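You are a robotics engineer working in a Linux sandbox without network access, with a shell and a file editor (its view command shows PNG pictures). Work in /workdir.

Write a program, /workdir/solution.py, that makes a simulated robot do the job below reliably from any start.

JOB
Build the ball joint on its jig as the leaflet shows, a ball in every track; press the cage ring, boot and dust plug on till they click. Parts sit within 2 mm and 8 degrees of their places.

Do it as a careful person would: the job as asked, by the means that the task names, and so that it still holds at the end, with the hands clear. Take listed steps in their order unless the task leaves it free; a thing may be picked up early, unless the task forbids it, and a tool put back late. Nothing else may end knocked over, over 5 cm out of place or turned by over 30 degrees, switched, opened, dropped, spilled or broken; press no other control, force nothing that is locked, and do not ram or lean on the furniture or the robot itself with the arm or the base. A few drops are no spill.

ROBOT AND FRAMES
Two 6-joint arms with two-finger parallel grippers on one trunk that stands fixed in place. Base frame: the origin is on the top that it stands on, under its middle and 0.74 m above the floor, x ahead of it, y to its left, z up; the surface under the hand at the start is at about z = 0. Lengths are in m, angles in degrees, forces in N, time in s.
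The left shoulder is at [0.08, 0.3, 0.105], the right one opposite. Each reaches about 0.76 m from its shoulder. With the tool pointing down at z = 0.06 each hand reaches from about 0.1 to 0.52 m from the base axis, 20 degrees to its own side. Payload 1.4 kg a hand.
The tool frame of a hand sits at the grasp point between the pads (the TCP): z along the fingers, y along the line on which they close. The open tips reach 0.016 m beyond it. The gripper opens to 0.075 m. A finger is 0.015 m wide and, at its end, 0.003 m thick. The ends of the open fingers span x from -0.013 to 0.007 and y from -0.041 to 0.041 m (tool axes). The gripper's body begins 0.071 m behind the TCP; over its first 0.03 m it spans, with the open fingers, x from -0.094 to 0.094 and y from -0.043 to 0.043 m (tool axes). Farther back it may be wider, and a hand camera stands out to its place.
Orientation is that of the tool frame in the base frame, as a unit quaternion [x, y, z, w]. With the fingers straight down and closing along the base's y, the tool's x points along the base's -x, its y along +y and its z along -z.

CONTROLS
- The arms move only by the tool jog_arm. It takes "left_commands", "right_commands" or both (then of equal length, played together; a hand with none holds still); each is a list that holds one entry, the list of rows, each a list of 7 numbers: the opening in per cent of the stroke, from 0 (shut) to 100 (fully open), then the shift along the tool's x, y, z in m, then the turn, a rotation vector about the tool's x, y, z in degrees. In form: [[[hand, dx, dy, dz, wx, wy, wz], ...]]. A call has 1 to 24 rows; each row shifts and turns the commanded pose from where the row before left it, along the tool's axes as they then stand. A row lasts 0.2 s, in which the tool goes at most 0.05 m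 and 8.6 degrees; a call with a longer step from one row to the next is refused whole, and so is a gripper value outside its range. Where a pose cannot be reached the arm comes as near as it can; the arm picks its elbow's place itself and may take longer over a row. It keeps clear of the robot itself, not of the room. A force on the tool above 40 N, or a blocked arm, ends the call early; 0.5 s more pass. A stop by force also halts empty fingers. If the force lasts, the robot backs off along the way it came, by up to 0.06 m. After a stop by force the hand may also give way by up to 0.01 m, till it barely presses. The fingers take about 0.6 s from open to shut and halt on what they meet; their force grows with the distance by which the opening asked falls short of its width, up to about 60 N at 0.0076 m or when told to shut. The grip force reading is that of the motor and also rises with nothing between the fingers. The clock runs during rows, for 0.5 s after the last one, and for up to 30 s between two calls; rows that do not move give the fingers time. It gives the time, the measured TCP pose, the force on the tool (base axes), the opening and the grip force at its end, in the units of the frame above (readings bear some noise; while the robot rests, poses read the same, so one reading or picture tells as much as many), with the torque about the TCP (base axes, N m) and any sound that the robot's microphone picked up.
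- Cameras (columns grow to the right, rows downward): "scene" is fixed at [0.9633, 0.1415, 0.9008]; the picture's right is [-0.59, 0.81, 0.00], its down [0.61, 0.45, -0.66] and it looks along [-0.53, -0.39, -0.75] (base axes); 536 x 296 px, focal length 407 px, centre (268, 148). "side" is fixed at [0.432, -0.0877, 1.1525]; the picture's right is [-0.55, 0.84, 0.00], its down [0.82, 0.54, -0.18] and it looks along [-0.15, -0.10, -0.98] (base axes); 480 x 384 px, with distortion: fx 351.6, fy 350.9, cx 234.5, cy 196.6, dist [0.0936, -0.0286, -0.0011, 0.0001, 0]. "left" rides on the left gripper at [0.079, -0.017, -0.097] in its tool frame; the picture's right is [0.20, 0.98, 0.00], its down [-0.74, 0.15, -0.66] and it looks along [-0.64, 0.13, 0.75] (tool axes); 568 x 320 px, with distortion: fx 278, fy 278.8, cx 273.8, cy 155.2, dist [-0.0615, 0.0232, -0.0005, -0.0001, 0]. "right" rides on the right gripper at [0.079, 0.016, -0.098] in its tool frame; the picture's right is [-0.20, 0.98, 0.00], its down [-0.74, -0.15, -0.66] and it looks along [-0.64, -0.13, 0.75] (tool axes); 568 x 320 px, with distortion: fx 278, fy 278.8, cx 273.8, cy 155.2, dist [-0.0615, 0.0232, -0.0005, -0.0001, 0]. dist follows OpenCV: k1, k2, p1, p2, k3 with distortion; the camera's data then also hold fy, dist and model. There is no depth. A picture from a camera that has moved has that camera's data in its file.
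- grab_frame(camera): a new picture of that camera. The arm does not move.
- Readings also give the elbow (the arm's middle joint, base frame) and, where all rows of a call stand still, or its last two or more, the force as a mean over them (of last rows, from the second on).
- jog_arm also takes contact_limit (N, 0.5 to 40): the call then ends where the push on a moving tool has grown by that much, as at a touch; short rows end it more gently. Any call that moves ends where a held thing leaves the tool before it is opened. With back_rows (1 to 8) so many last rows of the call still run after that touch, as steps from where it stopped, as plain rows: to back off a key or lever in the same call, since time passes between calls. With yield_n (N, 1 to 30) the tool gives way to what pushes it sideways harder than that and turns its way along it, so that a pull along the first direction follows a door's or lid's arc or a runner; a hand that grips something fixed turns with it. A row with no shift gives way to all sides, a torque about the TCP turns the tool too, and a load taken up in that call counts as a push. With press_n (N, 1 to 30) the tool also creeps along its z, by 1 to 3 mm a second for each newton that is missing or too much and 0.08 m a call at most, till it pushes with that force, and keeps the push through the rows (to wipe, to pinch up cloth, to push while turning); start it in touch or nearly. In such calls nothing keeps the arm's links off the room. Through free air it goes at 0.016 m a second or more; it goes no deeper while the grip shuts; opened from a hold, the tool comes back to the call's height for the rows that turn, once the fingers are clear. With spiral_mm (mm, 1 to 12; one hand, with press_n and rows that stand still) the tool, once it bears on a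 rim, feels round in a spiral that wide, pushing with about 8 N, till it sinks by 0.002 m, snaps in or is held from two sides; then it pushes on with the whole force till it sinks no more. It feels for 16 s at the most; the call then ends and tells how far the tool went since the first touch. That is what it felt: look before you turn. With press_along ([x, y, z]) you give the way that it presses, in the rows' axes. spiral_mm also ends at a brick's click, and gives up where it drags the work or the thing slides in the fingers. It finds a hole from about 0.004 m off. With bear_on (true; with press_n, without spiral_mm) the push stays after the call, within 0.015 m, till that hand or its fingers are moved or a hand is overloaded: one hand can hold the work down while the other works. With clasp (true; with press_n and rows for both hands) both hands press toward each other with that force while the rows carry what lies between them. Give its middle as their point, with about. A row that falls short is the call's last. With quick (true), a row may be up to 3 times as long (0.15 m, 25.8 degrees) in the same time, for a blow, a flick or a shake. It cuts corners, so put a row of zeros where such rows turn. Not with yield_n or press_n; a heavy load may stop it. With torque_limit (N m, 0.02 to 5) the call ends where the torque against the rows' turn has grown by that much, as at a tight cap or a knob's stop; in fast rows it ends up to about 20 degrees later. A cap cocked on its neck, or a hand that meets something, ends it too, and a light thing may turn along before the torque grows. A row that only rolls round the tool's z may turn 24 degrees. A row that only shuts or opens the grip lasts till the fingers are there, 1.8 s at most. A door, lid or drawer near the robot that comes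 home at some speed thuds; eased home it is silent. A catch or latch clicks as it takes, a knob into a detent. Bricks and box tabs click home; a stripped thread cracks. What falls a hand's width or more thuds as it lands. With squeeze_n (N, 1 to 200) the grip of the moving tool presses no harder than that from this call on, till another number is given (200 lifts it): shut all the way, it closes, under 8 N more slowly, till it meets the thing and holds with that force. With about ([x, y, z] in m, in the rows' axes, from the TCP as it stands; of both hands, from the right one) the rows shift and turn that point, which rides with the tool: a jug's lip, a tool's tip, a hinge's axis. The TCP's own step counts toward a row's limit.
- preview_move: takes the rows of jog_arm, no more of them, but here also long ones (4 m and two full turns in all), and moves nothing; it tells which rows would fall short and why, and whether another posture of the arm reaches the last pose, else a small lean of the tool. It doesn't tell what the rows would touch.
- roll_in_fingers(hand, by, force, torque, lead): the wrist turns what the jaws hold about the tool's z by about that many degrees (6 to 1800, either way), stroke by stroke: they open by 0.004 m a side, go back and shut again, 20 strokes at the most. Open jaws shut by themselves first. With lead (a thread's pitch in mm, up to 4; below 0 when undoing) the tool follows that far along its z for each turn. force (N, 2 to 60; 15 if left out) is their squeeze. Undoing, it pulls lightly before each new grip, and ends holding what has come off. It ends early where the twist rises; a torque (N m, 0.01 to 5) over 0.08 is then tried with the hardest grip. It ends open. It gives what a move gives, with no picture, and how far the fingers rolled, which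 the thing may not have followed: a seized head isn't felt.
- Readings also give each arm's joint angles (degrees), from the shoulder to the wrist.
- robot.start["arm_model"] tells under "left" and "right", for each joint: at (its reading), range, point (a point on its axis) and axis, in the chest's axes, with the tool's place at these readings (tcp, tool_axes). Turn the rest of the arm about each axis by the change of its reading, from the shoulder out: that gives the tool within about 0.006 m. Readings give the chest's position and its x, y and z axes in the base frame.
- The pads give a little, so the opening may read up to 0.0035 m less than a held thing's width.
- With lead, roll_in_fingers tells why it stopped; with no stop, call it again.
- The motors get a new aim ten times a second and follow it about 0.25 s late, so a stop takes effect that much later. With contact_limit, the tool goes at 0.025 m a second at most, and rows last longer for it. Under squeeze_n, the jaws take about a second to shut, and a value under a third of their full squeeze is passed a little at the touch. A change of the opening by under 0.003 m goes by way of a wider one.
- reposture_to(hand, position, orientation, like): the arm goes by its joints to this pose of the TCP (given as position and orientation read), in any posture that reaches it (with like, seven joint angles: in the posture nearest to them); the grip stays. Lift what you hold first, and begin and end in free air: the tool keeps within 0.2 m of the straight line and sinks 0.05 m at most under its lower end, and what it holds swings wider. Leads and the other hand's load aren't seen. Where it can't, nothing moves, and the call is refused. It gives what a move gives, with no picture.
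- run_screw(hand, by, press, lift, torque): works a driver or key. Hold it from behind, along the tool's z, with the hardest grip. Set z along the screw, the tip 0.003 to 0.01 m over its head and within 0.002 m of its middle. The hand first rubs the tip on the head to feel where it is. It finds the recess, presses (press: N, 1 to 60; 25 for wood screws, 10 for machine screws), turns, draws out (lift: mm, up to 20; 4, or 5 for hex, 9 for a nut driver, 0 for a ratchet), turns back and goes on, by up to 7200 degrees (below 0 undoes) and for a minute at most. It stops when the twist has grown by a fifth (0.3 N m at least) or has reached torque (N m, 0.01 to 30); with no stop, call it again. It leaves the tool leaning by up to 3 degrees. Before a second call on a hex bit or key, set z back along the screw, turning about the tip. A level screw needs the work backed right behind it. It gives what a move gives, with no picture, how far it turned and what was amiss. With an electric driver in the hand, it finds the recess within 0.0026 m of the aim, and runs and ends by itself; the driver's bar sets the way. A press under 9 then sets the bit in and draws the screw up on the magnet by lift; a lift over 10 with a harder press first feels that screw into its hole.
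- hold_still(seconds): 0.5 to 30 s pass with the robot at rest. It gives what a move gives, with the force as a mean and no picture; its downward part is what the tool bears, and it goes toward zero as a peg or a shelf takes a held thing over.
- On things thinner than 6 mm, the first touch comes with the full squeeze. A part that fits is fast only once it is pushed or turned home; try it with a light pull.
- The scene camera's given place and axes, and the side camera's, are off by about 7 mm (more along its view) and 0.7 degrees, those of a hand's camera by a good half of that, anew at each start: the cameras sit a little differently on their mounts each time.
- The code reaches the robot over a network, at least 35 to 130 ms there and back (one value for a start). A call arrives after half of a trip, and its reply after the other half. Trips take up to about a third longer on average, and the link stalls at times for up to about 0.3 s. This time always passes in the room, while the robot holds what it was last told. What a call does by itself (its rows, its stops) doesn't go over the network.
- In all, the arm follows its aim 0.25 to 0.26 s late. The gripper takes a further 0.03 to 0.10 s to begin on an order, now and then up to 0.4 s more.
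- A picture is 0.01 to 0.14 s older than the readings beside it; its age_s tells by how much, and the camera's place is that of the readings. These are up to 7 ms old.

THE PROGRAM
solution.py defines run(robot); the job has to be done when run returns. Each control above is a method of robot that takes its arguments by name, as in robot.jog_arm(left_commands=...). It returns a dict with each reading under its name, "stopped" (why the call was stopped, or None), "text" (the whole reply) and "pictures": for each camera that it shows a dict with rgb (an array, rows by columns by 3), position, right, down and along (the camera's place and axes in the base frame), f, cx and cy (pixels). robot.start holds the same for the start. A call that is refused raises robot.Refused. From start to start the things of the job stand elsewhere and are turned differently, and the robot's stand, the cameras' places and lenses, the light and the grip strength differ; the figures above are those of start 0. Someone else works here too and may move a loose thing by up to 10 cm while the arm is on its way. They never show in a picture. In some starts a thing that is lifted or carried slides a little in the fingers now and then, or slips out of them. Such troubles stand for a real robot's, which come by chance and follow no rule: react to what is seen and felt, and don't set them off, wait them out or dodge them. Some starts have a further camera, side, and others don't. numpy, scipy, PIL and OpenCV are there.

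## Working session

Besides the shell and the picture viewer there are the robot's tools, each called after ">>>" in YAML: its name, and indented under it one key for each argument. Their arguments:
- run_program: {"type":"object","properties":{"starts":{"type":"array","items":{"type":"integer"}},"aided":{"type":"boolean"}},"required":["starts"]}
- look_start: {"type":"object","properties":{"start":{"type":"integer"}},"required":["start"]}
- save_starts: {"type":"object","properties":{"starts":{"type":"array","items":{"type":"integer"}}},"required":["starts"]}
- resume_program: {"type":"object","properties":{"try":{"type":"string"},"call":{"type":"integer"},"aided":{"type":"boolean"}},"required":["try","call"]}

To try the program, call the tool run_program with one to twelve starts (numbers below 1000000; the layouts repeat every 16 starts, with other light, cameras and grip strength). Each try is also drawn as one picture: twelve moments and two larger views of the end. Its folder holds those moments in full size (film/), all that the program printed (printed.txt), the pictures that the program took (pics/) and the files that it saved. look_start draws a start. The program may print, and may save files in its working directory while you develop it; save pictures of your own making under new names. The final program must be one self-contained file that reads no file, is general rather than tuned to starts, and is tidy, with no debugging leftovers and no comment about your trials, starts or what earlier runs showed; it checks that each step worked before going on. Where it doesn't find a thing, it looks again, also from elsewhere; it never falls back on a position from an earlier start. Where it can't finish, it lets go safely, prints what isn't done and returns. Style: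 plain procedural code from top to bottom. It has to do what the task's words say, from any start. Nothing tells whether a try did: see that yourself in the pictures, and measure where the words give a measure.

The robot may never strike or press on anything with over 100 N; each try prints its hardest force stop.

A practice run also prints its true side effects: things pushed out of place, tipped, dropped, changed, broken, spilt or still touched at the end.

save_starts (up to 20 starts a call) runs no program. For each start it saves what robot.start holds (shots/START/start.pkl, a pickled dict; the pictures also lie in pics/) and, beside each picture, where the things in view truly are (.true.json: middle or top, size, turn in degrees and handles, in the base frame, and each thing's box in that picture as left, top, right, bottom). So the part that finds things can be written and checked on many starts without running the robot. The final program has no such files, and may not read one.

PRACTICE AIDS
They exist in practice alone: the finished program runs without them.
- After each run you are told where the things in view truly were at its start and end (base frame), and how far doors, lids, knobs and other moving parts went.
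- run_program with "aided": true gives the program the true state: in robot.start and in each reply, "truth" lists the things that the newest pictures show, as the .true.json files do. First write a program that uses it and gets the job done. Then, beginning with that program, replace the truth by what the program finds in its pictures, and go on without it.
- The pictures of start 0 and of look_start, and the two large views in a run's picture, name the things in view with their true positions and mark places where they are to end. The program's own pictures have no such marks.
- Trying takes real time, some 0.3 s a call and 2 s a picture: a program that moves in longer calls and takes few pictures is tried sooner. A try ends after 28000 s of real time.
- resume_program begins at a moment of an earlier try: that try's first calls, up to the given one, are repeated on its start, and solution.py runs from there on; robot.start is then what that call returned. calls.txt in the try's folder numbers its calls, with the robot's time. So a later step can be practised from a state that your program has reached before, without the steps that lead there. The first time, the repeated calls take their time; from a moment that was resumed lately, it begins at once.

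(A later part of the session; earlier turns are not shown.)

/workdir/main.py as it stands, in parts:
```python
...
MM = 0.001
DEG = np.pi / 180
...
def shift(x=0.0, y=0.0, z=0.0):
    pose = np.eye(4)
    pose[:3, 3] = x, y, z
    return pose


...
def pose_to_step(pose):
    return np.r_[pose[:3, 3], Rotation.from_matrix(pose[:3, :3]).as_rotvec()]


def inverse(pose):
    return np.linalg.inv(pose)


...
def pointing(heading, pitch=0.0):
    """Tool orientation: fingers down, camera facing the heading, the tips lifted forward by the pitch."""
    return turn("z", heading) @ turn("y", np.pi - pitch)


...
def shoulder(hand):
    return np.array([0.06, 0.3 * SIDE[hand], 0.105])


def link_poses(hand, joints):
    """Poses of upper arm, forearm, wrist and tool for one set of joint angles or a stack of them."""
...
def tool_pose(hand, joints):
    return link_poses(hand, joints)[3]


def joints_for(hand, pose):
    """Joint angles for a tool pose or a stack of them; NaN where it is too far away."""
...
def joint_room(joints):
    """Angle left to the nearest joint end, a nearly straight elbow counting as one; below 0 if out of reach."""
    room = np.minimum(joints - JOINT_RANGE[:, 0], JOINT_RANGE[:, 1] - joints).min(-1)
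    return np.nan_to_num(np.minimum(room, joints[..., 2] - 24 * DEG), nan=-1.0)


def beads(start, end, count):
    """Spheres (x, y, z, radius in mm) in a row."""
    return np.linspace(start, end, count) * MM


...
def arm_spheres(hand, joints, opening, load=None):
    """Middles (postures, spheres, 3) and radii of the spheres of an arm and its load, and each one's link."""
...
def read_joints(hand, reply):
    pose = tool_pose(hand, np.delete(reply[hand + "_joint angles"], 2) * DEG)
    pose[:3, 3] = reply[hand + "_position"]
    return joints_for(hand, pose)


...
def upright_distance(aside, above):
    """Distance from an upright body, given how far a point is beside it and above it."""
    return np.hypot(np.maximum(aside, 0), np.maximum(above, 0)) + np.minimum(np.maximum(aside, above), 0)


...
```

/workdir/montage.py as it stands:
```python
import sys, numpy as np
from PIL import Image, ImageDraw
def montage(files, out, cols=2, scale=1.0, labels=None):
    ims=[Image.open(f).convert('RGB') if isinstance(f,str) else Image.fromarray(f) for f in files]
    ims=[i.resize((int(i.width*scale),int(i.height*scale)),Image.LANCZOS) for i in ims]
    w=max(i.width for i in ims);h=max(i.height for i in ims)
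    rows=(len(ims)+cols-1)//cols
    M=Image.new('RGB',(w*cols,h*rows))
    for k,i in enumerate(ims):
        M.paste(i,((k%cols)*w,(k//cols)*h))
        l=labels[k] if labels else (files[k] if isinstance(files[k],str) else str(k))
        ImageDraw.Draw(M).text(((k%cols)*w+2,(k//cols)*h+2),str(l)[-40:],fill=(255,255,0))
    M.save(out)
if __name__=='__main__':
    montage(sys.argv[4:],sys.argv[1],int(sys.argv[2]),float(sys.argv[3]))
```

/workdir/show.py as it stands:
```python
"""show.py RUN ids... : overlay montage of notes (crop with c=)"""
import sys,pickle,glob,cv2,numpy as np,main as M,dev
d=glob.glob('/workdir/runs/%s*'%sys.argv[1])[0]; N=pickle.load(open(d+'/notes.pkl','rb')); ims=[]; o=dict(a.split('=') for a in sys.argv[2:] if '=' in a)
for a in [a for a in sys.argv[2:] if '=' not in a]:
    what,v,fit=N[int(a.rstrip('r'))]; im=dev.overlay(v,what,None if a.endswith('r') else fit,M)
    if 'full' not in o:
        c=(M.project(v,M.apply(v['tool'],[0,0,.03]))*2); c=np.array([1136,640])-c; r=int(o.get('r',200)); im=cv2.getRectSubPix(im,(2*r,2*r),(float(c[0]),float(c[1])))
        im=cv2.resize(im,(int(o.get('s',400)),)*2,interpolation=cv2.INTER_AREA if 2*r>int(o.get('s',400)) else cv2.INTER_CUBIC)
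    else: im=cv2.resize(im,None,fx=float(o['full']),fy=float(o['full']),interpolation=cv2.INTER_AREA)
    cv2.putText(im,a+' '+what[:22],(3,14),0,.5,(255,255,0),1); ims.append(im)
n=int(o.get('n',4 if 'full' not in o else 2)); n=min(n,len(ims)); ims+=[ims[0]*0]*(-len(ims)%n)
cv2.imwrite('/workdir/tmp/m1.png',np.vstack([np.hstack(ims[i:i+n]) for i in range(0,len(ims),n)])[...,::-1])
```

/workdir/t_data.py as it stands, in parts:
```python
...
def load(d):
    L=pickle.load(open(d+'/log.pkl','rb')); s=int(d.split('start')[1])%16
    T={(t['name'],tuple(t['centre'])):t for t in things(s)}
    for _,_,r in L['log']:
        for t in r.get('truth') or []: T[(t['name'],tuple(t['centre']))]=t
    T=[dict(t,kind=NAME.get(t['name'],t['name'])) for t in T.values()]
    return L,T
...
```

```bash
cd /workdir; cat > lg.py <<'E'
"""lg.py RUN a b [text] : list calls a..b (1-based) of a run"""
import sys,pickle,glob,numpy as np
np.set_printoptions(suppress=True, precision=1, linewidth=220)
d=glob.glob('/workdir/runs/%s*'%sys.argv[1])[0]; L=pickle.load(open(d+'/log.pkl','rb'))['log']; a,b=int(sys.argv[2]),int(sys.argv[3])
for i in range(a,min(b,len(L))+1):
    n,k,r=L[i-1]; h='left' if any('left' in x for x in k) or k.get('camera')=='left' or k.get('hand')=='left' else 'right'
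    rows=k.get(h+'_commands',[[]])[0]
    s='%d %s %s rows=%d'%(i,n,h,len(rows))
    if rows: s+=' grip %.0f'%rows[-1][0]
    if h+'_position' in r: s+=' t=%.1f p=%s op=%.1f ff=%.0f F=%s q=%s'%(r.get('time',r.get('clock',0)) or 0,np.array(r[h+'_position'])*1000,r[h+'_opening']*1000,r[h+'_finger_force'],np.array(r[h+'_ft_force']),np.delete(r[h+'_joint angles'],2))
    print(s,r.get('stopped') or '',r.get('heard') or '')
    if len(sys.argv)>4: print('   ',r['text'][:int(sys.argv[4])])
E
python3 lg.py 015_start0 24 32; python3 lg.py 015_start3 54 57 500; python3 lg.py 015_start3 58 62; tail -32 runs/015_start14/out.txt | cut -c1-200 | head -14
```

```text
24 grab_frame right rows=0  
25 jog_arm right rows=4 grip 34 t=39.2 p=[197.  -66.7  29. ] op=25.2 ff=0 F=[ 0.2 -0.4  2.2] q=[ 57.5   9.8 115.6  52.2  93.7  27.8]  
26 grab_frame right rows=0  
27 jog_arm right rows=1 grip 0 t=40.5 p=[196.8 -66.3  28.4] op=11.7 ff=60 F=[ 0.4 -0.1  2.6] q=[ 57.6   9.8 115.8  51.9  93.7  27.8]  
28 jog_arm right rows=5 grip 0 t=42.1 p=[197.9 -63.1  47.9] op=0.0 ff=38 F=[ 1.2  0.2 -2.7] q=[ 57.6   8.2 113.   55.4  93.6  27.9]  
29 grab_frame right rows=0  
30 jog_arm right rows=3 grip 0 t=43.2 p=[198.6 -63.5  47.5] op=0.0 ff=43 F=[0.9 0.  1. ] q=[ 57.6   8.2 113.   55.4  93.7  27.9] stopped in row 2 (right hand): the held thing left the tool; the commanded pose is now the measured one 
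54 jog_arm left rows=1 grip 93 t=75.3 p=[199.2 222.7  82. ] op=70.1 ff=0 F=[ 0.6  0.1 -2.1] q=[ 37.8 -20.4 130.6  66.4  89.5 -35.7]  
    clock: 75.3
left_position: [0.1992, 0.2227, 0.082]
left_orientation: [0.598, 0.801, -0.004, 0.029]
left_ft_force: [0.6, 0.1, -2.1]
left_mean force: [-0.28, 0.45, -2.95]
left_torque: [-0.08, -0.03, -0.01]
left_opening: 0.0701
left_finger_force: 0.2
left_joint angles: [37.8, -20.4, 0.0, 130.6, 66.4, 89.5, -35.7]
left_elbow: [0.003, 0.344, 0.3519]
right_position: [0.3972, -0.2941, 0.1205]
right_orientation: [0.002, 1.0, 0.007, -0.006]
right_ft_force: [0.0, -0.1, -0.7]
right_mean force: [-0.08, -0.0
55 jog_arm left rows=3 grip 93 t=76.6 p=[198.1 222.5 122.1] op=70.1 ff=0 F=[ 0.8  1.4 -3.7] q=[ 38.4 -20.9 121.8  75.7  89.8 -35.3]  
    clock: 76.6
left_position: [0.1981, 0.2225, 0.1221]
left_orientation: [0.599, 0.8, -0.003, 0.03]
left_ft_force: [0.8, 1.4, -3.7]
left_torque: [-0.1, -0.07, -0.06]
left_opening: 0.0701
left_finger_force: 0.1
left_joint angles: [38.4, -20.9, 0.0, 121.8, 75.7, 89.8, -35.3]
left_elbow: [0.002, 0.346, 0.352]
right_position: [0.3972, -0.2941, 0.1205]
right_orientation: [0.002, 1.0, 0.007, -0.006]
right_ft_force: [-0.6, -0.2, 0.3]
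right_torque: [0.03, -0.01, -0.02]
right_opening: 0.075
right_finger_for
56 jog_arm left rows=10 grip 93 t=79.2 p=[ -8.4 110.4 126.7] op=70.1 ff=0 F=[ 0.4 -4.9  3.2] q=[109.2 -25.1 123.5  62.2  95.6  24.9]  
    clock: 79.2
left_position: [-0.0084, 0.1104, 0.1267]
left_orientation: [0.654, 0.736, -0.136, 0.11]
left_ft_force: [0.4, -4.9, 3.2]
left_torque: [0.06, 0.07, -0.11]
left_opening: 0.0701
left_finger_force: 0.1
left_joint angles: [109.2, -25.1, 0.0, 123.5, 62.2, 95.6, 24.9]
left_elbow: [0.0899, 0.387, 0.344]
right_position: [0.3972, -0.2941, 0.1205]
right_orientation: [0.002, 1.0, 0.007, -0.006]
right_ft_force: [-0.5, 0.1, -0.5]
right_torque: [0.03, -0.02, 0.01]
right_opening: 0.075
right_finger_f
57 jog_arm left rows=6 grip 93 t=80.8 p=[-59.3  91.8  91.4] op=70.1 ff=0 F=[2.1 0.  1.7] q=[119.7 -23.9 132.8  42.9  93.1  12.5]  
    clock: 80.8
left_position: [-0.0593, 0.0918, 0.0914]
left_orientation: [0.776, 0.581, -0.212, 0.123]
left_ft_force: [2.1, 0.0, 1.7]
left_torque: [0.05, -0.08, 0.09]
left_opening: 0.0701
left_finger_force: 0.0
left_joint angles: [119.7, -23.9, 0.0, 132.8, 42.9, 93.1, 12.5]
left_elbow: [0.103, 0.376, 0.3461]
left hand out of reach, approached as far as the arm can: row 5 (row 5: the arm would meet the robot's body; short by 0.013 m and 5.0 degrees)
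right_position: [0.3972, -0.2941, 0.1205]
right_o
58 jog_arm left rows=3 grip 93 t=81.9 p=[-59.4  91.8  91.3] op=70.1 ff=0 F=[-0.3  0.6  1.6] q=[119.7 -23.9 132.8  42.9  93.1  12.5]  
59 jog_arm left rows=1 grip 93 t=82.7 p=[-59.4  91.9  91.3] op=70.1 ff=0 F=[ 0.6 -0.1  1.7] q=[119.7 -23.9 132.9  42.9  93.1  12.5]  
60 jog_arm left rows=3 grip 93 t=83.7 p=[-61.4  92.8  91.1] op=70.1 ff=0 F=[ 0.3 -0.6  1.5] q=[120.  -23.9 132.9  42.8  92.7  12.4]  
61 jog_arm left rows=3 grip 93 t=84.9 p=[-61.4  92.9  91. ] op=70.1 ff=0 F=[0.  0.1 1.7] q=[120.  -23.9 132.9  42.8  92.7  12.4]  
62 jog_arm left rows=1 grip 93 t=85.7 p=[-61.4  92.9  90.9] op=70.1 ff=0 F=[0.1 0.6 2.1] q=[120.  -23.9 132.9  42.8  92.7  12.4]  
    ~~~~~~^^^^^^^^^^^^^^^^^^^^^^^^^^^^^^^^^^^^^^^^^^^
  File "/workdir/main.py", line 803, in follow
    send_commands(job, hand, [take_up, commands] if len(path) > 1 else [commands], pace)
    ~~~~~~~~~~~~~^^^^^^^^^^^^^^^^^^^^^^^^^^^^^^^^^^^^^^^^^^^^^^^^^^^^^^^^^^^^^^^^^^^^^^^
  File "/workdir/main.py", line 787, in send_commands
    raise Mishap("the %s arm was stopped (%s)" % (hand, reply["stopped"] or "out of reach"))
main.Mishap: the right arm was stopped (out of reach)

During handling of the above exception, another exception occurred:

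Traceback (most recent call last):
  File "/workdir/dev2.py", line 22, in wrap_run
    try: body(job)
         ~~~~^^^^^
```

```bash
cd /workdir; grep -n "SNAP\|trying" runs/015_start14/out.txt | head -20; python3 - <<'E'
import pickle,numpy as np
for s in (14,3,6):
    L=pickle.load(open('runs/015_start%d/log.pkl'%s,'rb'))['log']; seen=0
    for i,(n,k,r) in enumerate(L):
        for l in r['text'].split('\n'):
            if 'out of reach' in l and seen<6: seen+=1; h=l.split()[0]; print(s,i+1,l[:200],r[h+'_position'],r[h+'_joint angles'])
E
python3 show.py 015_start0 8 9 r=220 s=440; ls runs/015_start0 runs/015_start0/pics | head -40
```

```text
9:SNAP 19 outer race clock None
28:SNAP 48 ball cage clock None
56:SNAP 93 inner race clock None
72:SNAP 115 ball clock None
73:trying again: the right arm was stopped (out of reach)
74:trying again: the right arm was stopped (out of reach)
75:trying again: the right arm was stopped (out of reach)
14 117 right hand out of reach, approached as far as the arm can: row 22 (row 22: the arm would meet the robot's body; short by 0.005 m and 8.0 degrees) [0.1893, -0.2192, 0.0787] [-7.8, -40.9, 0.0, 147.1, 69.2, 70.3, 91.1]
14 121 right hand out of reach, approached as far as the arm can: row 2 (row 2: the arm would meet the robot's body; short by 0.007 m and 4.0 degrees) [0.1883, -0.2182, 0.0905] [-7.9, -41.8, 0.0, 144.9, 72.2, 69.9, 92.7]
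14 125 right hand out of reach, approached as far as the arm can: row 2 (row 2: the arm would meet the robot's body; short by 0.009 m and 4.0 degrees) [0.1891, -0.2183, 0.0879] [-8.5, -41.2, 0.0, 145.5, 71.7, 69.3, 93.1]
14 127 right hand out of reach, approached as far as the arm can: row 1 (row 1: the arm would meet the robot's body; short by 0.005 m and 0.0 degrees) [0.1891, -0.2183, 0.088] [-8.5, -41.3, 0.0, 145.5, 71.7, 69.3, 93.1]
3 57 left hand out of reach, approached as far as the arm can: row 5 (row 5: the arm would meet the robot's body; short by 0.013 m and 5.0 degrees) [-0.0593, 0.0918, 0.0914] [119.7, -23.9, 0.0, 132.8, 42.9, 93.1, 12.5]
3 60 left hand out of reach, approached as far as the arm can: row 2 (row 2: the arm would meet the robot's body; short by 0.017 m and 7.0 degrees) [-0.0614, 0.0928, 0.0911] [120.0, -23.9, 0.0, 132.9, 42.8, 92.7, 12.4]
3 63 left hand out of reach, approached as far as the arm can: row 2 (row 2: the arm would meet the robot's body; short by 0.015 m and 6.0 degrees) [-0.0614, 0.0929, 0.0909] [120.0, -23.9, 0.0, 132.9, 42.8, 92.7, 12.4]
3 66 left hand out of reach, approached as far as the arm can: row 2 (row 2: the arm would meet the robot's body; short by 0.016 m and 6.0 degrees) [-0.0613, 0.093, 0.0907] [120.0, -23.9, 0.0, 132.9, 42.7, 92.7, 12.4]
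3 69 left hand out of reach, approached as far as the arm can: row 2 (row 2: the arm would meet the robot's body; short by 0.016 m and 6.0 degrees) [-0.0613, 0.0931, 0.0906] [120.0, -23.9, 0.0, 133.0, 42.7, 92.7, 12.4]
3 72 left hand out of reach, approached as far as the arm can: row 2 (row 2: the arm would meet the robot's body; short by 0.015 m and 6.0 degrees) [-0.0615, 0.0932, 0.0904] [120.0, -23.8, 0.0, 133.0, 42.7, 92.7, 12.4]
runs/015_start0:
calls.txt
film
film.png
log.pkl
notes.pkl
out.txt
pics
printed.txt
snaps.pkl
solution.py

runs/015_start0/pics:
000_left.json
000_left.png
000_right.json
000_right.png
000_scene.json
000_scene.png
000_side.json
000_side.png
002_right.json
002_right.png
004_right.json
004_right.png
006_right.json
006_right.png
009_right.json
009_right.png
011_right.json
011_right.png
014_right.json
014_right.png
016_right.json
016_right.png
019_right.json
019_right.png
023_right.json
023_right.png
027_right.json
```

```bash
cd /workdir; python3 - <<'E'
from main import *
np.set_printoptions(suppress=True,precision=1,linewidth=200)
for hand,q,op in (('left',[119.7,-23.9,132.8,42.9,93.1,12.5],.07),('right',[-7.8,-40.9,147.1,69.2,70.3,91.1],.029)):
    q=np.array(q)*DEG; m,r,l=arm_spheres(hand,q,op); m=m[0]
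    pole = beads((0, 0, 60, 32), (-200, 0, 560, 45), 16)
    d=np.linalg.norm(m[:,None]-pole[:,:3],axis=2)-r[:,None]-pole[:,3]; i,j=np.unravel_index(d.argmin(),d.shape); print('pole',d.min()/MM,l[i],m[i]/MM,r[i],pole[j]/MM)
    d=np.linalg.norm(m[l==3][:,None]-m[l==0],axis=2)-r[l==3][:,None]-r[l==0]; i,j=np.unravel_index(d.argmin(),d.shape); print('upper',d.min()/MM,m[l==3][i]/MM,m[l==0][j]/MM)
    for c in [(0,0,.052,.05),(*shoulder(hand)[:2],.045,.15)]:
        d=upright_distance(np.hypot(m[:,0]-c[0],m[:,1]-c[1])-c[2],m[:,2]-c[3])-r; d[l==0]=1; print(c,d.min()/MM,m[d.argmin()]/MM,l[d.argmin()])
    print(tool_pose(hand,q)[:3]*[1,1,1,1000])
E
grep -rl preview_move runs/*/calls.txt | head; ls runs/015_start3/film
```

```text
pole 1.9791078654338503 3 [-21.8  42.7 187.4] 0.016 [-53.3   0.  193.3  35.5]
upper 72.007197754695 [-35.5 216.1 145.2] [ 62.1 303.7 159.9]
(0, 0, 0.052, 0.05) 36.13773706003581 [-28.3  71.5  80.2] 3
(np.float64(0.06), np.float64(0.3), 0.045, 0.15) 62.11096612154379 [-35.5 216.1 145.2] 3
[[  0.2   1.   -0.2 -59.4]
 [  0.8  -0.3  -0.4  91.7]
 [ -0.5  -0.1  -0.9  91.5]]
pole 199.42041255678282 0 [ -91.4 -279.3  304.5] 0.042 [-93.3   0.  293.3  38.1]
upper 44.63935006594776 [ 142.1 -315.8  131.2] [  40.9 -297.4  150.4]
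(0, 0, 0.052, 0.05) 219.4451594061195 [ 175.8 -209.9   66.6] 3
(np.float64(0.06), np.float64(-0.3), 0.045, 0.15) 18.618449172122105 [ 142.1 -315.8  131.2] 3
[[   0.1    1.     0.1  189.4]
 [   0.9   -0.2    0.3 -219.4]
 [   0.3    0.1   -0.9   78.9]]
00_0s.png
01_15s.png
02_29s.png
03_35s.png
04_46s.png
05_57s.png
06_69s.png
07_79s.png
08_91s.png
09_97s.png
10_109s.png
11_120s.png
```

```bash
cd /workdir; cp solution.py tmp/sol_dev.py; cat > solution.py <<'E'
import sys,re,pickle,time; sys.path.insert(0,'/workdir')
from main import *
def run(robot):
    rng=np.random.default_rng(0); out=[]; shown=0
    def preview(hand,qs):
        poses=tool_pose(hand,np.array(qs)); steps=[pose_to_step(inverse(a)@b) for a,b in zip(poses,poses[1:])]
        rows=[[float(v) for v in np.r_[100,s[:3],s[3:]/DEG]] for s in steps]
        return robot.preview_move(**{hand+'_commands':[rows]})['text']
    for hand,N in (('left',420),('right',120)):
        q0=read_joints(hand,robot.start); n=0
        while n<N:
            near_pole=n%2
            c=np.array([-0.03,0]) if near_pole else shoulder(hand)[:2]
            r,b=rng.uniform(0.03,0.17),rng.uniform(-np.pi,np.pi)
            pose=shift(*(c+r*np.array([np.cos(b),np.sin(b)])),rng.uniform(0.01,0.17))@pointing(rng.uniform(-np.pi,np.pi),rng.uniform(-30,45)*DEG)
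            q=joints_for(hand,pose)
            if joint_room(q)<2*DEG: continue
            n+=1; qs=np.linspace(q0,q,25)
            try: t=preview(hand,qs)
            except robot.Refused as e: print('refused',e); continue
            m=re.search(r'row (\d+)',t)
            if shown<4: shown+=1; print(t[:700],'\n')
            out.append((hand,qs,t))
            if m and int(m.group(1))>1:
                k=int(m.group(1)); qs=np.vstack([np.linspace(q0,qs[k-1],15)[:-1],np.linspace(qs[k-1],qs[k],11)])
                out.append((hand,qs,preview(hand,qs)))
    pickle.dump(out,open('probe.pkl','wb'))
E
```

```text
(no output)
```

>>> run_program:
  starts: [7]
  aided: true

```text
start 7: the program ran to its end; ended at 46 s after 918 calls; force stops 0; side effects: none; picture: runs/016_start7/film.png
truly, at the start (base frame, m): outer race middle [0.258, 0.452, 0.013], turned -5.0 degrees; ball cage middle [0.38, 0.516, 0.009], turned -9.0 degrees; inner race middle [0.404, 0.344, 0.017], turned 54.0 degrees; steel ball middle [0.449, 0.264, 0.008], turned -4.0 degrees; steel ball middle [0.418, 0.208, 0.008], turned 44.0 degrees; steel ball middle [0.138, 0.19, 0.008], turned -116.0 degrees; steel ball middle [0.191, 0.128, 0.008], turned -89.0 degrees; steel ball middle [0.257, 0.369, 0.008], turned 18.0 degrees; steel ball middle [0.146, -0.018, 0.008], turned 13.0 degrees; cage ring middle [0.13, 0.103, 0.006], turned 173.0 degrees; rubber boot middle [0.411, 0.018, 0.035], turned 155.0 degrees; dust plug middle [0.165, 0.242, 0.015], turned -37.0 degrees; stepped jaw middle [0.383, -0.119, 0.012], turned -87.0 degrees; stepped jaw middle [0.327, -0.119, 0.012], turned -96.0 degrees; leaflet middle [0.617, -0.4, 0.133], turned -90.0 degrees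; leaflet middle [0.596, 0.145, 0.133], turned -93.0 degrees
truly, at the end (base frame, m): outer race middle [0.258, 0.452, 0.013], turned -5.0 degrees; ball cage middle [0.38, 0.516, 0.009], turned -9.0 degrees; inner race middle [0.404, 0.344, 0.017], turned 54.0 degrees; steel ball middle [0.449, 0.264, 0.008], turned -4.0 degrees; steel ball middle [0.418, 0.208, 0.008], turned 44.0 degrees; steel ball middle [0.138, 0.19, 0.008], turned -116.0 degrees; steel ball middle [0.191, 0.128, 0.008], turned -89.0 degrees; steel ball middle [0.257, 0.369, 0.008], turned 18.0 degrees; steel ball middle [0.146, -0.018, 0.008], turned 13.0 degrees; cage ring middle [0.13, 0.103, 0.006], turned 173.0 degrees; rubber boot middle [0.411, 0.018, 0.035], turned 155.0 degrees; dust plug middle [0.165, 0.242, 0.015], turned -37.0 degrees; stepped jaw middle [0.383, -0.119, 0.012], turned -87.0 degrees; stepped jaw middle [0.327, -0.119, 0.012], turned -96.0 degrees; leaflet middle [0.617, -0.4, 0.133], turned -90.0 degrees; leaflet middle [0.596, 0.145, 0.133], turned -93.0 degrees
left hand would fall short: row 24 (row 24: the arm would meet the robot's body; short by 0.007 m and 2.0 degrees; no clear posture reaches the last pose from here; it does with the tool turned by [-11.0, -3.0, -10.0] degrees about the base axes) 

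left hand would fall short: row 19, 20, 21, 22, 23, 24 (row 19: the arm would meet the robot's body; short by 0.026 m and 6.0 degrees; no clear posture reaches the last pose from here; it does with the tool turned by [-7.0, -12.0, 4.0] degrees about the base axes) 

left hand would fall short: row 23, 24 (row 23: the arm would meet the robot's body; short by 0.009 m and 3.0 degrees; no clear posture reaches the last pose from here; it does with the tool turned by [5.0, 29.0, 5.0] degrees about the base axes) 

left hand would fall short: row 23, 24 (row 23: the arm would meet the robot's body; short by 0.01 m and 4.0 degrees; no clear posture reaches the last pose from here; it does with the tool turned by [-11.0, 28.0, -1.0] degrees about the base axes)
```

```bash
cd /workdir; cp tmp/sol_dev.py solution.py; cat > t_probe.py <<'E'
import pickle,re,collections
from main import *
np.set_printoptions(suppress=True,precision=1,linewidth=200)
D=pickle.load(open('runs/016_start7/probe.pkl','rb'))
why=collections.Counter(); B=[]; FREE=[]
for i,(hand,qs,t) in enumerate(D):
    m=re.search(r'\(row (\d+): ([^;]*)',t)
    if not m: why['ok']+=1; FREE.append((hand,qs[-1])); continue
    k=int(m.group(1)); why[m.group(2)]+=1
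    fine=abs(np.diff(qs,2,axis=0)).max()>1e-9
    if fine and 'body' in m.group(2): B.append((hand,qs[k-1],qs[k]))
if __name__=='__main__':
  print(why,len(B))
  rows=[]
  for hand,a,b in B:
    m,r,l=arm_spheres(hand,(a+b)/2,.075); m=m[0]
    pole = beads((0, 0, 60, 32), (-200, 0, 560, 45), 40)
    d=np.linalg.norm(m[:,None]-pole[:,:3],axis=2)-r[:,None]-pole[:,3]; i,j=np.unravel_index(d.argmin(),d.shape); row=[d.min()/MM,i,pole[j,2]/MM]
    d=np.linalg.norm(m[l==3][:,None]-m[l==0],axis=2)-r[l==3][:,None]-r[l==0]; row+=[d.min()/MM]
    for c in [(0,0,.052,.05),(*shoulder(hand)[:2],.045,.15)]:
        d=upright_distance(np.hypot(m[:,0]-c[0],m[:,1]-c[1])-c[2],m[:,2]-c[3])-r; d[l==0]=1; row+=[d.min()/MM,d.argmin(),m[d.argmin(),2]/MM]
    rows.append(row)
  R=np.array(rows); P=R[:,0]<R[:,7]
  print('pole side',P.sum()); print(np.percentile(np.minimum(R[P,0],R[P,4]),[0,5,25,50,75,95,100])); print(R[P][:14])
  print('base side'); print(np.percentile(np.minimum(R[~P,3],R[~P,7]),[0,5,25,50,75,95,100])); print(R[~P][:14])
E
python3 t_probe.py
```

```text
Counter({"the arm would meet the robot's body": 578, 'ok': 340}) 200
pole side 154
[-27.6 -16.8  -5.6  -1.3   4.9  15.7  52.8]
[[ -3.5  35.  188.2 146.1  75.5  25.  128.5 197.9   6.  380.7]
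 [ -2.9  40.  213.8 160.7  88.4  47.  138.7 198.9  39.  217.4]
 [ -2.4  38.  149.7 143.   31.   25.   84.  193.1  21.  194.7]
 [  5.7  57.  162.6  58.1  23.9  47.   75.6  57.3  21.  158.3]
 [-19.3  39.  201.  173.8  71.3  29.  123.5 197.4   6.  360. ]
 [ 10.4  39.   85.6 167.7  24.9  37.   76.1 193.5   6.  372.5]
 [  5.9  39.   85.6 156.6  19.3  36.   69.8 194.7   6.  365.7]
 [  5.   39.  175.4 161.7  32.1  47.   79.9 188.3  35.  156.2]
 [-13.2  14.  226.7  65.7  70.8  50.  109.7 105.3  21.  226.6]
 [ 10.7  39.   85.6 142.1  28.7  37.   82.5 192.9  21.  183. ]
 [ -3.5  21.  201.  126.8  91.9  25.  121.  197.3   6.  355.4]
 [ 21.5  35.  124.1 126.1  30.7  25.   83.7 140.8  21.  155.7]
 [ 11.5  26.   60.   92.8  -2.1  29.   50.9 193.2  21.  188.1]
 [  6.4  22.   98.5 114.3  27.1  38.   86.1 129.3  21.  151.2]]
base side
[-9.8 -9.   7.4 12.9 20.  44.  60. ]
[[159.3  57.  239.5  -9.6 190.7  43.  118.2  19.2  21.  189.2]
 [219.5   3.  201.   34.5 304.3  43.  103.9  20.3  52.  155.6]
 [135.2  21.   60.   56.1 121.2  21.  106.9  27.9  53.  100.6]
 [ 50.7  14.  213.8  37.  102.8  57.  106.8  23.   53.  103.1]
 [166.2   5.  265.1  28.4 294.9   6.  350.4  13.4  52.  155. ]
 [ 69.4  14.  252.3  19.4 109.9  54.  107.7  19.   35.  137.9]
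 [ 85.7  14.  265.1  28.2 145.2  38.  157.9   8.1  53.  149.8]
 [187.9   5.  316.4  37.3 268.8  21.  187.   19.   53.  138.9]
 [ 94.6  14.  252.3  34.3 113.9  43.   63.8  12.7  35.  131.9]
 [ 17.4  57.  175.4  39.2  39.3  47.   65.9  14.8  21.  121. ]
 [226.9   3.  226.7  47.4 331.7  53.  126.2  34.2  53.  126.2]
 [202.7   5.  303.6  61.6 340.    6.  371.5  46.1  53.  113.7]
 [188.1   5.  252.3  26.5 276.1  21.  186.9   7.3  35.  153.8]
 [148.8   5.  252.3  46.1 266.5   6.  326.7  10.7  21.   93.3]]
```

```bash
cd /workdir; cat > t_probe2.py <<'E'
from t_probe import *
from scipy.optimize import least_squares
# mirror right to left: joints are the same by symmetry
Q=np.array([(a+b)/2 for h,a,b in B]); W=np.array([np.linalg.norm(tool_pose(h,a)[:3,3]-tool_pose(h,b)[:3,3]) for h,a,b in B]); print('step',np.percentile(W,[50,90])/MM)
HS=np.array([h for h,a,b in B])
F=[]
for hand,qs,t in D:
    m=re.search(r'\(row (\d+): ([^;]*)',t); k=int(m.group(1)) if m else 25
    F+=list(qs[max(k-3,0):k:2])
F=np.array(F); print(len(F))
LQ,LF=link_poses('left',Q),link_poses('left',F)
def seg(p,a,b):
    d=b-a; t=np.clip(((p-a)*d).sum(-1)/(d*d).sum(-1),0,1); return np.linalg.norm(p-a-t[...,None]*d,axis=-1)
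def clear(x,L,K,parts=False):
    S=x[:4*K].reshape(K,4); b=x[4*K:]
    P=np.einsum('nij,kj->nki',L[3][:,:3,:3],S[:,:3])+L[3][:,None,:3,3]/MM; r=S[:,3]
    Pw=(np.einsum('nij,j->ni',L[2][:,:3,:3],np.array([b[11],0,b[12]]))+L[2][:,:3,3]/MM)[:,None]
    P=np.concatenate([P,Pw],1); r=np.r_[r,b[13]]
    c=[seg(P,np.array([b[0],0,60]),np.array([b[1],0,560]))-b[2], seg(P,np.array([0,0,-50.]),np.array([0,0,b[3]]))-b[4],
       seg(P,np.array([b[5],300,-50.]),np.array([b[5],300,b[6]]))-b[7]]
    u0=(L[0]@np.array([0,0,b[8]*MM,1]))[:,None,:3]/MM; u1=(L[0]@np.array([0,0,.264,1]))[:,None,:3]/MM
    c.append(seg(P,u0,u1)-b[9]); c=np.array(c)-r
    return c.transpose(1,0,2).reshape(len(P),-1) if parts else c.min((0,2))
best=None; rng=np.random.default_rng(0)
for trial in range(14):
    K=7
    S=np.array([[-44,0,-160,35],[-44,0,-110,40],[-75,0,-86,25],[86,-17,-106,25],[-20,35,-40,20],[-20,-35,-40,20],[0,0,0,30]],float)+rng.normal(0,8,(K,4))*(trial>0)
    x0=np.r_[S.ravel(),0,-200,35,50,50,60,150,50,20,45,0,55,20,38]
    def res(x): return np.r_[clear(x,LQ,K),np.minimum(clear(x,LF,K),0),(x-x0)*0.02]
    r=least_squares(res,x0,loss='soft_l1',f_scale=2,max_nfev=60); e=clear(r.x,LQ,K)
    print(trial,round(r.cost),np.percentile(e,[0,5,50,95,100]),np.percentile(clear(r.x,LF,K),[0,1]))
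    if best is None or r.cost<best.cost: best=r
print(best.x[:28].reshape(7,4)); print(best.x[28:]); c=clear(best.x,LQ,7,True); print(np.bincount(c.argmin(1),minlength=32).reshape(4,8))
e=clear(best.x,LQ,7); print(np.percentile(e[HS=='right'],[0,5,50,95,100]))
E
time python3 t_probe2.py
```

```text
step [2.7 3.7]
1836
0 3362 [-8.5 -3.2  4.9 28.6 54.8] [-13.   -7.2]
1 3549 [-9.3 -3.   4.7 27.1 58.6] [-21.6  -7.7]
2 3235 [-8.8 -3.4  4.  27.5 52.8] [-12.9  -7.4]
3 3283 [-9.5 -3.1  3.9 31.9 55.8] [-15.   -7.6]
4 3416 [-5.5 -3.8  4.4 31.4 54.1] [-19.4  -8.7]
5 3265 [-9.5 -3.5  4.7 30.4 56. ] [-13.3  -7.2]
6 3552 [-8.8 -3.7  4.5 30.  55.2] [-14.4  -7.5]
7 3492 [-6.6 -3.2  4.8 28.1 63.2] [-15.5  -7. ]
8 3360 [-7.4 -3.3  3.6 29.5 55. ] [-14.8  -8.3]
9 4137 [-7.7 -3.3  6.5 32.5 61.7] [-20.5  -8.6]
10 3640 [-5.3 -3.9  5.  31.3 61.8] [-18.2  -9.5]
11 3289 [-7.7 -3.1  4.6 27.6 52.6] [-13.1  -7.2]
12 3475 [-8.6 -3.6  4.4 30.3 55.7] [-14.1  -7.4]
13 3340 [-9.  -3.7  4.2 29.6 55.4] [-13.8  -7.9]
[[ -78.9   47.7  -63.6   26. ]
 [ -26.1  -52.   -79.7   24.6]
 [ -92.1  -50.8  -50.    11.3]
 [  74.6  -19.8 -116.5   23.6]
 [   6.3   52.3  -28.6   11.5]
 [ -10.   -54.6  -36.6   13.7]
 [  -6.   -21.3   -2.1   21.8]]
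[   4.5 -185.9   18.6   62.6   36.3   83.2  129.4   26.8  -11.6   33.9   -0.    63.7    8.1   38.6]
[[17 11 22 22  2  6  2  4]
 [ 1  1 13  5  9 15 22  0]
 [ 0  0  0  1  0  1  0  0]
 [ 0  2  0 10 22 10  2  0]]
[-6.9 -4.6  4.2 30.6 40.4]
real	2m22.127s
user	3m15.121s
sys	0m5.237s
```

```bash
cd /workdir; python3 - <<'E'
import pickle,re,collections
D=pickle.load(open('runs/016_start7/probe.pkl','rb')); C=collections.Counter(); ex={}
for h,q,t in D:
    m=re.search(r'short: row ([\d, ]+)',t); last=bool(m) and m.group(1).split(',')[-1].strip()=='24'
    k=(last,re.sub(r'-?[\d.]+(, )?','',t)[10:]); C[k]+=1; ex[k]=t
for k,n in C.most_common(): print(n,k[0],ex[k][:330])
E
python3 show.py 015_start0 9 r=240 s=480; python3 montage.py tmp/m2.png 2 1 runs/015_start0/pics/0[23]*_right.png >/dev/null; ls runs/015_start0/pics | tail -8
```

```text
340 False every row is in reach
190 True left hand would fall short: row 22, 23, 24 (row 22: the arm would meet the robot's body; short by 0.003 m and 1.0 degrees; no clear posture reaches the last pose from here; it does with the tool turned by [11.0, 9.0, 5.0] degrees about the base axes)
145 True left hand would fall short: row 20, 21, 22, 23, 24 (row 20: the arm would meet the robot's body; short by 0.009 m and 2.0 degrees; no clear posture reaches the last pose from here)
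54 True right hand would fall short: row 21, 22, 23, 24 (row 21: the arm would meet the robot's body; short by 0.019 m and 3.0 degrees; no clear posture reaches the last pose from here)
51 True left hand would fall short: row 18, 19, 20, 21, 22, 23, 24 (row 18: the arm would meet the robot's body; short by 0.021 m and 7.0 degrees; another posture of the arm reaches the last pose)
51 True right hand would fall short: row 19, 20, 21, 22, 23, 24 (row 19: the arm would meet the robot's body; short by 0.02 m and 2.0 degrees; no clear posture reaches the last pose from here; it does with the tool turned by [12.0, 6.0, 7.0] degrees about the base axes)
39 False left hand would fall short: row 17, 20, 23 (row 17: the arm would meet the robot's body; short by 0.003 m and 1.0 degrees; no clear posture reaches the last pose from here; it does with the tool turned by [-27.0, 12.0, -1.0] degrees about the base axes)
16 False left hand would fall short: row 17, 20, 23 (row 17: the arm would meet the robot's body; short by 0.003 m and 0.0 degrees; no clear posture reaches the last pose from here)
12 False right hand would fall short: row 20, 21, 22, 23 (row 20: the arm would meet the robot's body; short by 0.004 m and 1.0 degrees; no clear posture reaches the last pose from here; it does with the tool turned by [-4.0, 30.0, 4.0] degrees about the base axes)
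11 True right hand would fall short: row 17, 18, 19, 20, 21, 22, 23, 24 (row 17: the arm would meet the robot's body; short by 0.024 m and 4.0 degrees; another posture of the arm reaches the last pose)
5 False right hand would fall short: row 20, 22, 23 (row 20: the arm would meet the robot's body; short by 0.003 m and 0.0 degrees; no clear posture reaches the last pose from here)
4 False left hand would fall short: row 15, 16, 17, 18, 19, 20, 21, 22, 23 (row 15: the arm would meet the robot's body; short by 0.019 m and 1.0 degrees; another posture of the arm reaches the last pose)
027_right.json
027_right.png
029_right.json
029_right.png
032_right.json
032_right.png
035_right.json
035_right.png
```

View /workdir/tmp/m2.png

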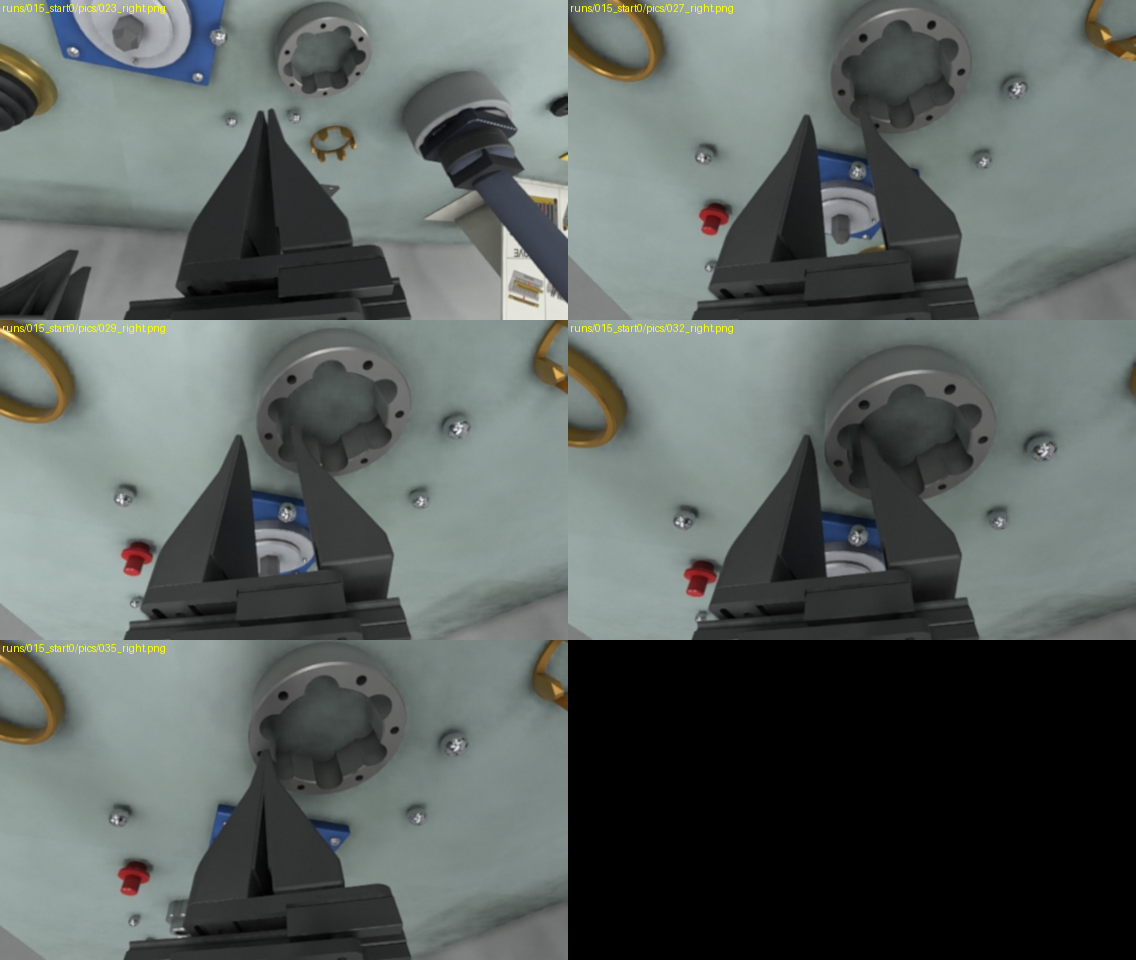

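```bash
cd /workdir; grep -n "SNAP" runs/015_start6/out.txt; awk '/SNAP/{n++} n>=9' runs/015_start6/out.txt | cut -c1-170 | head -50
```

```text
9:SNAP 19 outer race clock None
25:SNAP 43 ball cage clock None
41:SNAP 69 inner race clock None
57:SNAP 94 ball clock None
70:SNAP 117 ball clock None
88:SNAP 157 ball clock None
101:SNAP 181 ball clock None
114:SNAP 212 ball clock None
130:SNAP 260 ball clock None
SNAP 260 ball clock None
283 #98 ball -2.1 0.23 37 [174.15 757.72  -0.4 ] y-0.0 t0.0 TRUE c [282. 197.  36.] d [-107.85  560.72  -28.9 ] yaw 0.0 tilt 25
trying again: the ball is not where it was seen
290 #99 ball -0.8 0.34 37 [304.38 804.43  -0.12] y-0.0 t0.0 TRUE c [330. 200.  18.] d [-25.62 604.43 -10.62] yaw 16.0 tilt 0
292 #100 ball -2.1 0.26 37 [303.94 804.91  -1.89] y-0.0 t0.0 TRUE c [330. 200.  18.] d [-26.06 604.91 -12.39] yaw 16.0 tilt 0
trying again: the ball is not where it was seen
304 #101 ball -5.8 0.10 37 [-54.83 791.51   0.25] y-0.0 t0.0 TRUE c [282. 197.  36.] d [-336.83  594.51  -28.25] yaw 0.0 tilt 25
trying again: the ball is not where it was seen
310 #102 ball -1.2 0.34 37 [304.53 805.79  -0.56] y-0.0 t0.0 TRUE c [330. 200.  18.] d [-25.47 605.79 -11.06] yaw 16.0 tilt 0
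312 #103 ball -3.1 0.32 37 [305.   802.59  -0.85] y-0.0 t0.0 TRUE c [330. 200.  18.] d [-25.   602.59 -11.35] yaw 16.0 tilt 0
trying again: the ball is not where it was seen
324 #104 ball -1.3 0.33 37 [305.06 805.1   -1.02] y-0.0 t0.0 TRUE c [330. 200.  18.] d [-24.94 605.1  -11.52] yaw 16.0 tilt 0
326 #105 ball -2.3 0.32 37 [305.32 803.25  -1.43] y-0.0 t0.0 TRUE c [330. 200.  18.] d [-24.68 603.25 -11.93] yaw 16.0 tilt 0
trying again: the ball is not where it was seen
337 #106 ball -1.2 0.32 37 [305.47 804.66  -0.51] y0.0 t0.0 TRUE c [330. 200.  18.] d [-24.53 604.66 -11.01] yaw 16.0 tilt 0
339 #107 ball -2.8 0.31 37 [305.57 803.46  -1.53] y-0.0 t0.0 TRUE c [330. 200.  18.] d [-24.43 603.46 -12.03] yaw 16.0 tilt 0
trying again: the ball is not where it was seen
351 #108 ball -6.1 0.07 37 [-56.09 789.47   0.77] y0.0 t0.0 TRUE c [282. 197.  36.] d [-338.09  592.47  -27.73] yaw 0.0 tilt 25
trying again: the ball is not where it was seen
357 #109 ball -1.1 0.34 37 [304.73 804.81  -0.19] y-0.0 t0.0 TRUE c [330. 200.  18.] d [-25.27 604.81 -10.69] yaw 16.0 tilt 0
359 #110 ball -3.2 0.30 37 [305.59 803.93  -1.51] y-0.0 t0.0 TRUE c [330. 200.  18.] d [-24.41 603.93 -12.01] yaw 16.0 tilt 0
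trying again: the ball is not where it was seen
370 #111 ball -5.9 0.17 37 [-64.3  772.04   0.39] y-0.0 t0.0 TRUE c [282. 197.  36.] d [-346.3   575.04  -28.11] yaw 0.0 tilt 25
trying again: the ball is not where it was seen
378 #112 ball -6.3 0.04 37 [-55.   755.96   0.17] y-0.0 t0.0 TRUE c [282. 197.  36.] d [-337.    558.96  -28.33] yaw 0.0 tilt 25
trying again: the ball is not where it was seen
388 #113 ball -0.8 0.36 37 [303.85 803.05  -0.14] y-0.0 t0.0 TRUE c [330. 200.  18.] d [-26.15 603.05 -10.64] yaw 16.0 tilt 0
390 #114 ball -3.4 0.19 37 [302.47 805.28  -1.4 ] y-0.0 t0.0 TRUE c [330. 200.  18.] d [-27.53 605.28 -11.9 ] yaw 16.0 tilt 0
trying again: the ball is not where it was seen
402 #115 ball -1.4 0.32 37 [305.46 805.2   -0.11] y-0.0 t0.0 TRUE c [330. 200.  18.] d [-24.54 605.2  -10.61] yaw 16.0 tilt 0
404 #116 ball -3.6 0.37 37 [305.34 805.7   -0.35] y-0.0 t0.0 TRUE c [330. 200.  18.] d [-24.66 605.7  -10.85] yaw 16.0 tilt 0
trying again: the ball is not where it was seen
411 #117 ball -1.6 0.36 37 [ 40.72 762.43   0.82] y-0.0 t0.0 TRUE c [282. 197.  36.] d [-241.28  565.43  -27.68] yaw 0.0 tilt 25
trying again: the ball is not where it was seen
420 #118 ball -0.8 0.33 37 [173.4  768.36  -0.39] y0.0 t0.0 TRUE c [282. 197.  36.] d [-108.6   571.36  -28.89] yaw 0.0 tilt 25
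422 #119 ball -3.7 0.23 37 [174.88 773.56  -0.8 ] y-0.0 t0.0 TRUE c [282. 197.  36.] d [-107.12  576.56  -29.3 ] yaw 0.0 tilt 25
trying again: the ball is not where it was seen
Traceback (most recent call last):
  File "/workdir/dev2.py", line 22, in wrap_run
    try: body(job)
         ~~~~^^^^^
  File "solution.py", line 7, in body
    job['snap'](kind); fit_part(job,kind)
                       ~~~~~~~~^^^^^^^^^^
  File "/workdir/main.py", line 1987, in fit_part
    raise Trouble("the %s could not be fitted" % kind)
main.Trouble: the ball could not be fitted
```

```bash
cd /workdir; python3 show.py 015_start6 2r 3r 4r 5r 6r 99 full=0.5; python3 - <<'E'
import pickle
from main import *
np.set_printoptions(suppress=True,precision=3)
S=pickle.load(open('runs/015_start6/snaps.pkl','rb'))
for n in (19,260):
    job=pickle.loads(S[n]); print(n,[(t['kind'][:5],t['place'][0],(t['pose'][:3,3]*1000).round().astype(int).tolist(),round(t.get('merit',1),2)) for t in job['things'] if t['kind']=='ball' and t['place']=='bench'])
L=pickle.load(open('runs/015_start6/log.pkl','rb'))
print([(t['name'][:8],t['centre']) for t in L['start']['truth'] if 'ball' in t['name']])
E
```

```text
19 [('ball', 'b', [365, 112, 0], 0.5), ('ball', 'b', [217, 187, 10], 0.5), ('ball', 'b', [294, 119, 10], 0.5), ('ball', 'b', [317, 200, 10], 0.5), ('ball', 'b', [396, -159, 0], 0.25), ('ball', 'b', [105, 126, 0], 0.25), ('ball', 'b', [296, -28, 0], np.float64(0.02))]
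260 [('ball', 'b', [318, 202, 10], np.float64(0.11)), ('ball', 'b', [220, 164, 10], np.float64(0.0))]
[('ball cag', [0.429, 0.049, 0.009]), ('steel ba', [0.306, 0.12, 0.018]), ('steel ba', [0.231, 0.188, 0.018]), ('steel ba', [0.411, -0.165, 0.008]), ('steel ba', [0.118, 0.128, 0.008]), ('steel ba', [0.33, 0.2, 0.018]), ('steel ba', [0.382, 0.108, 0.008])]
```

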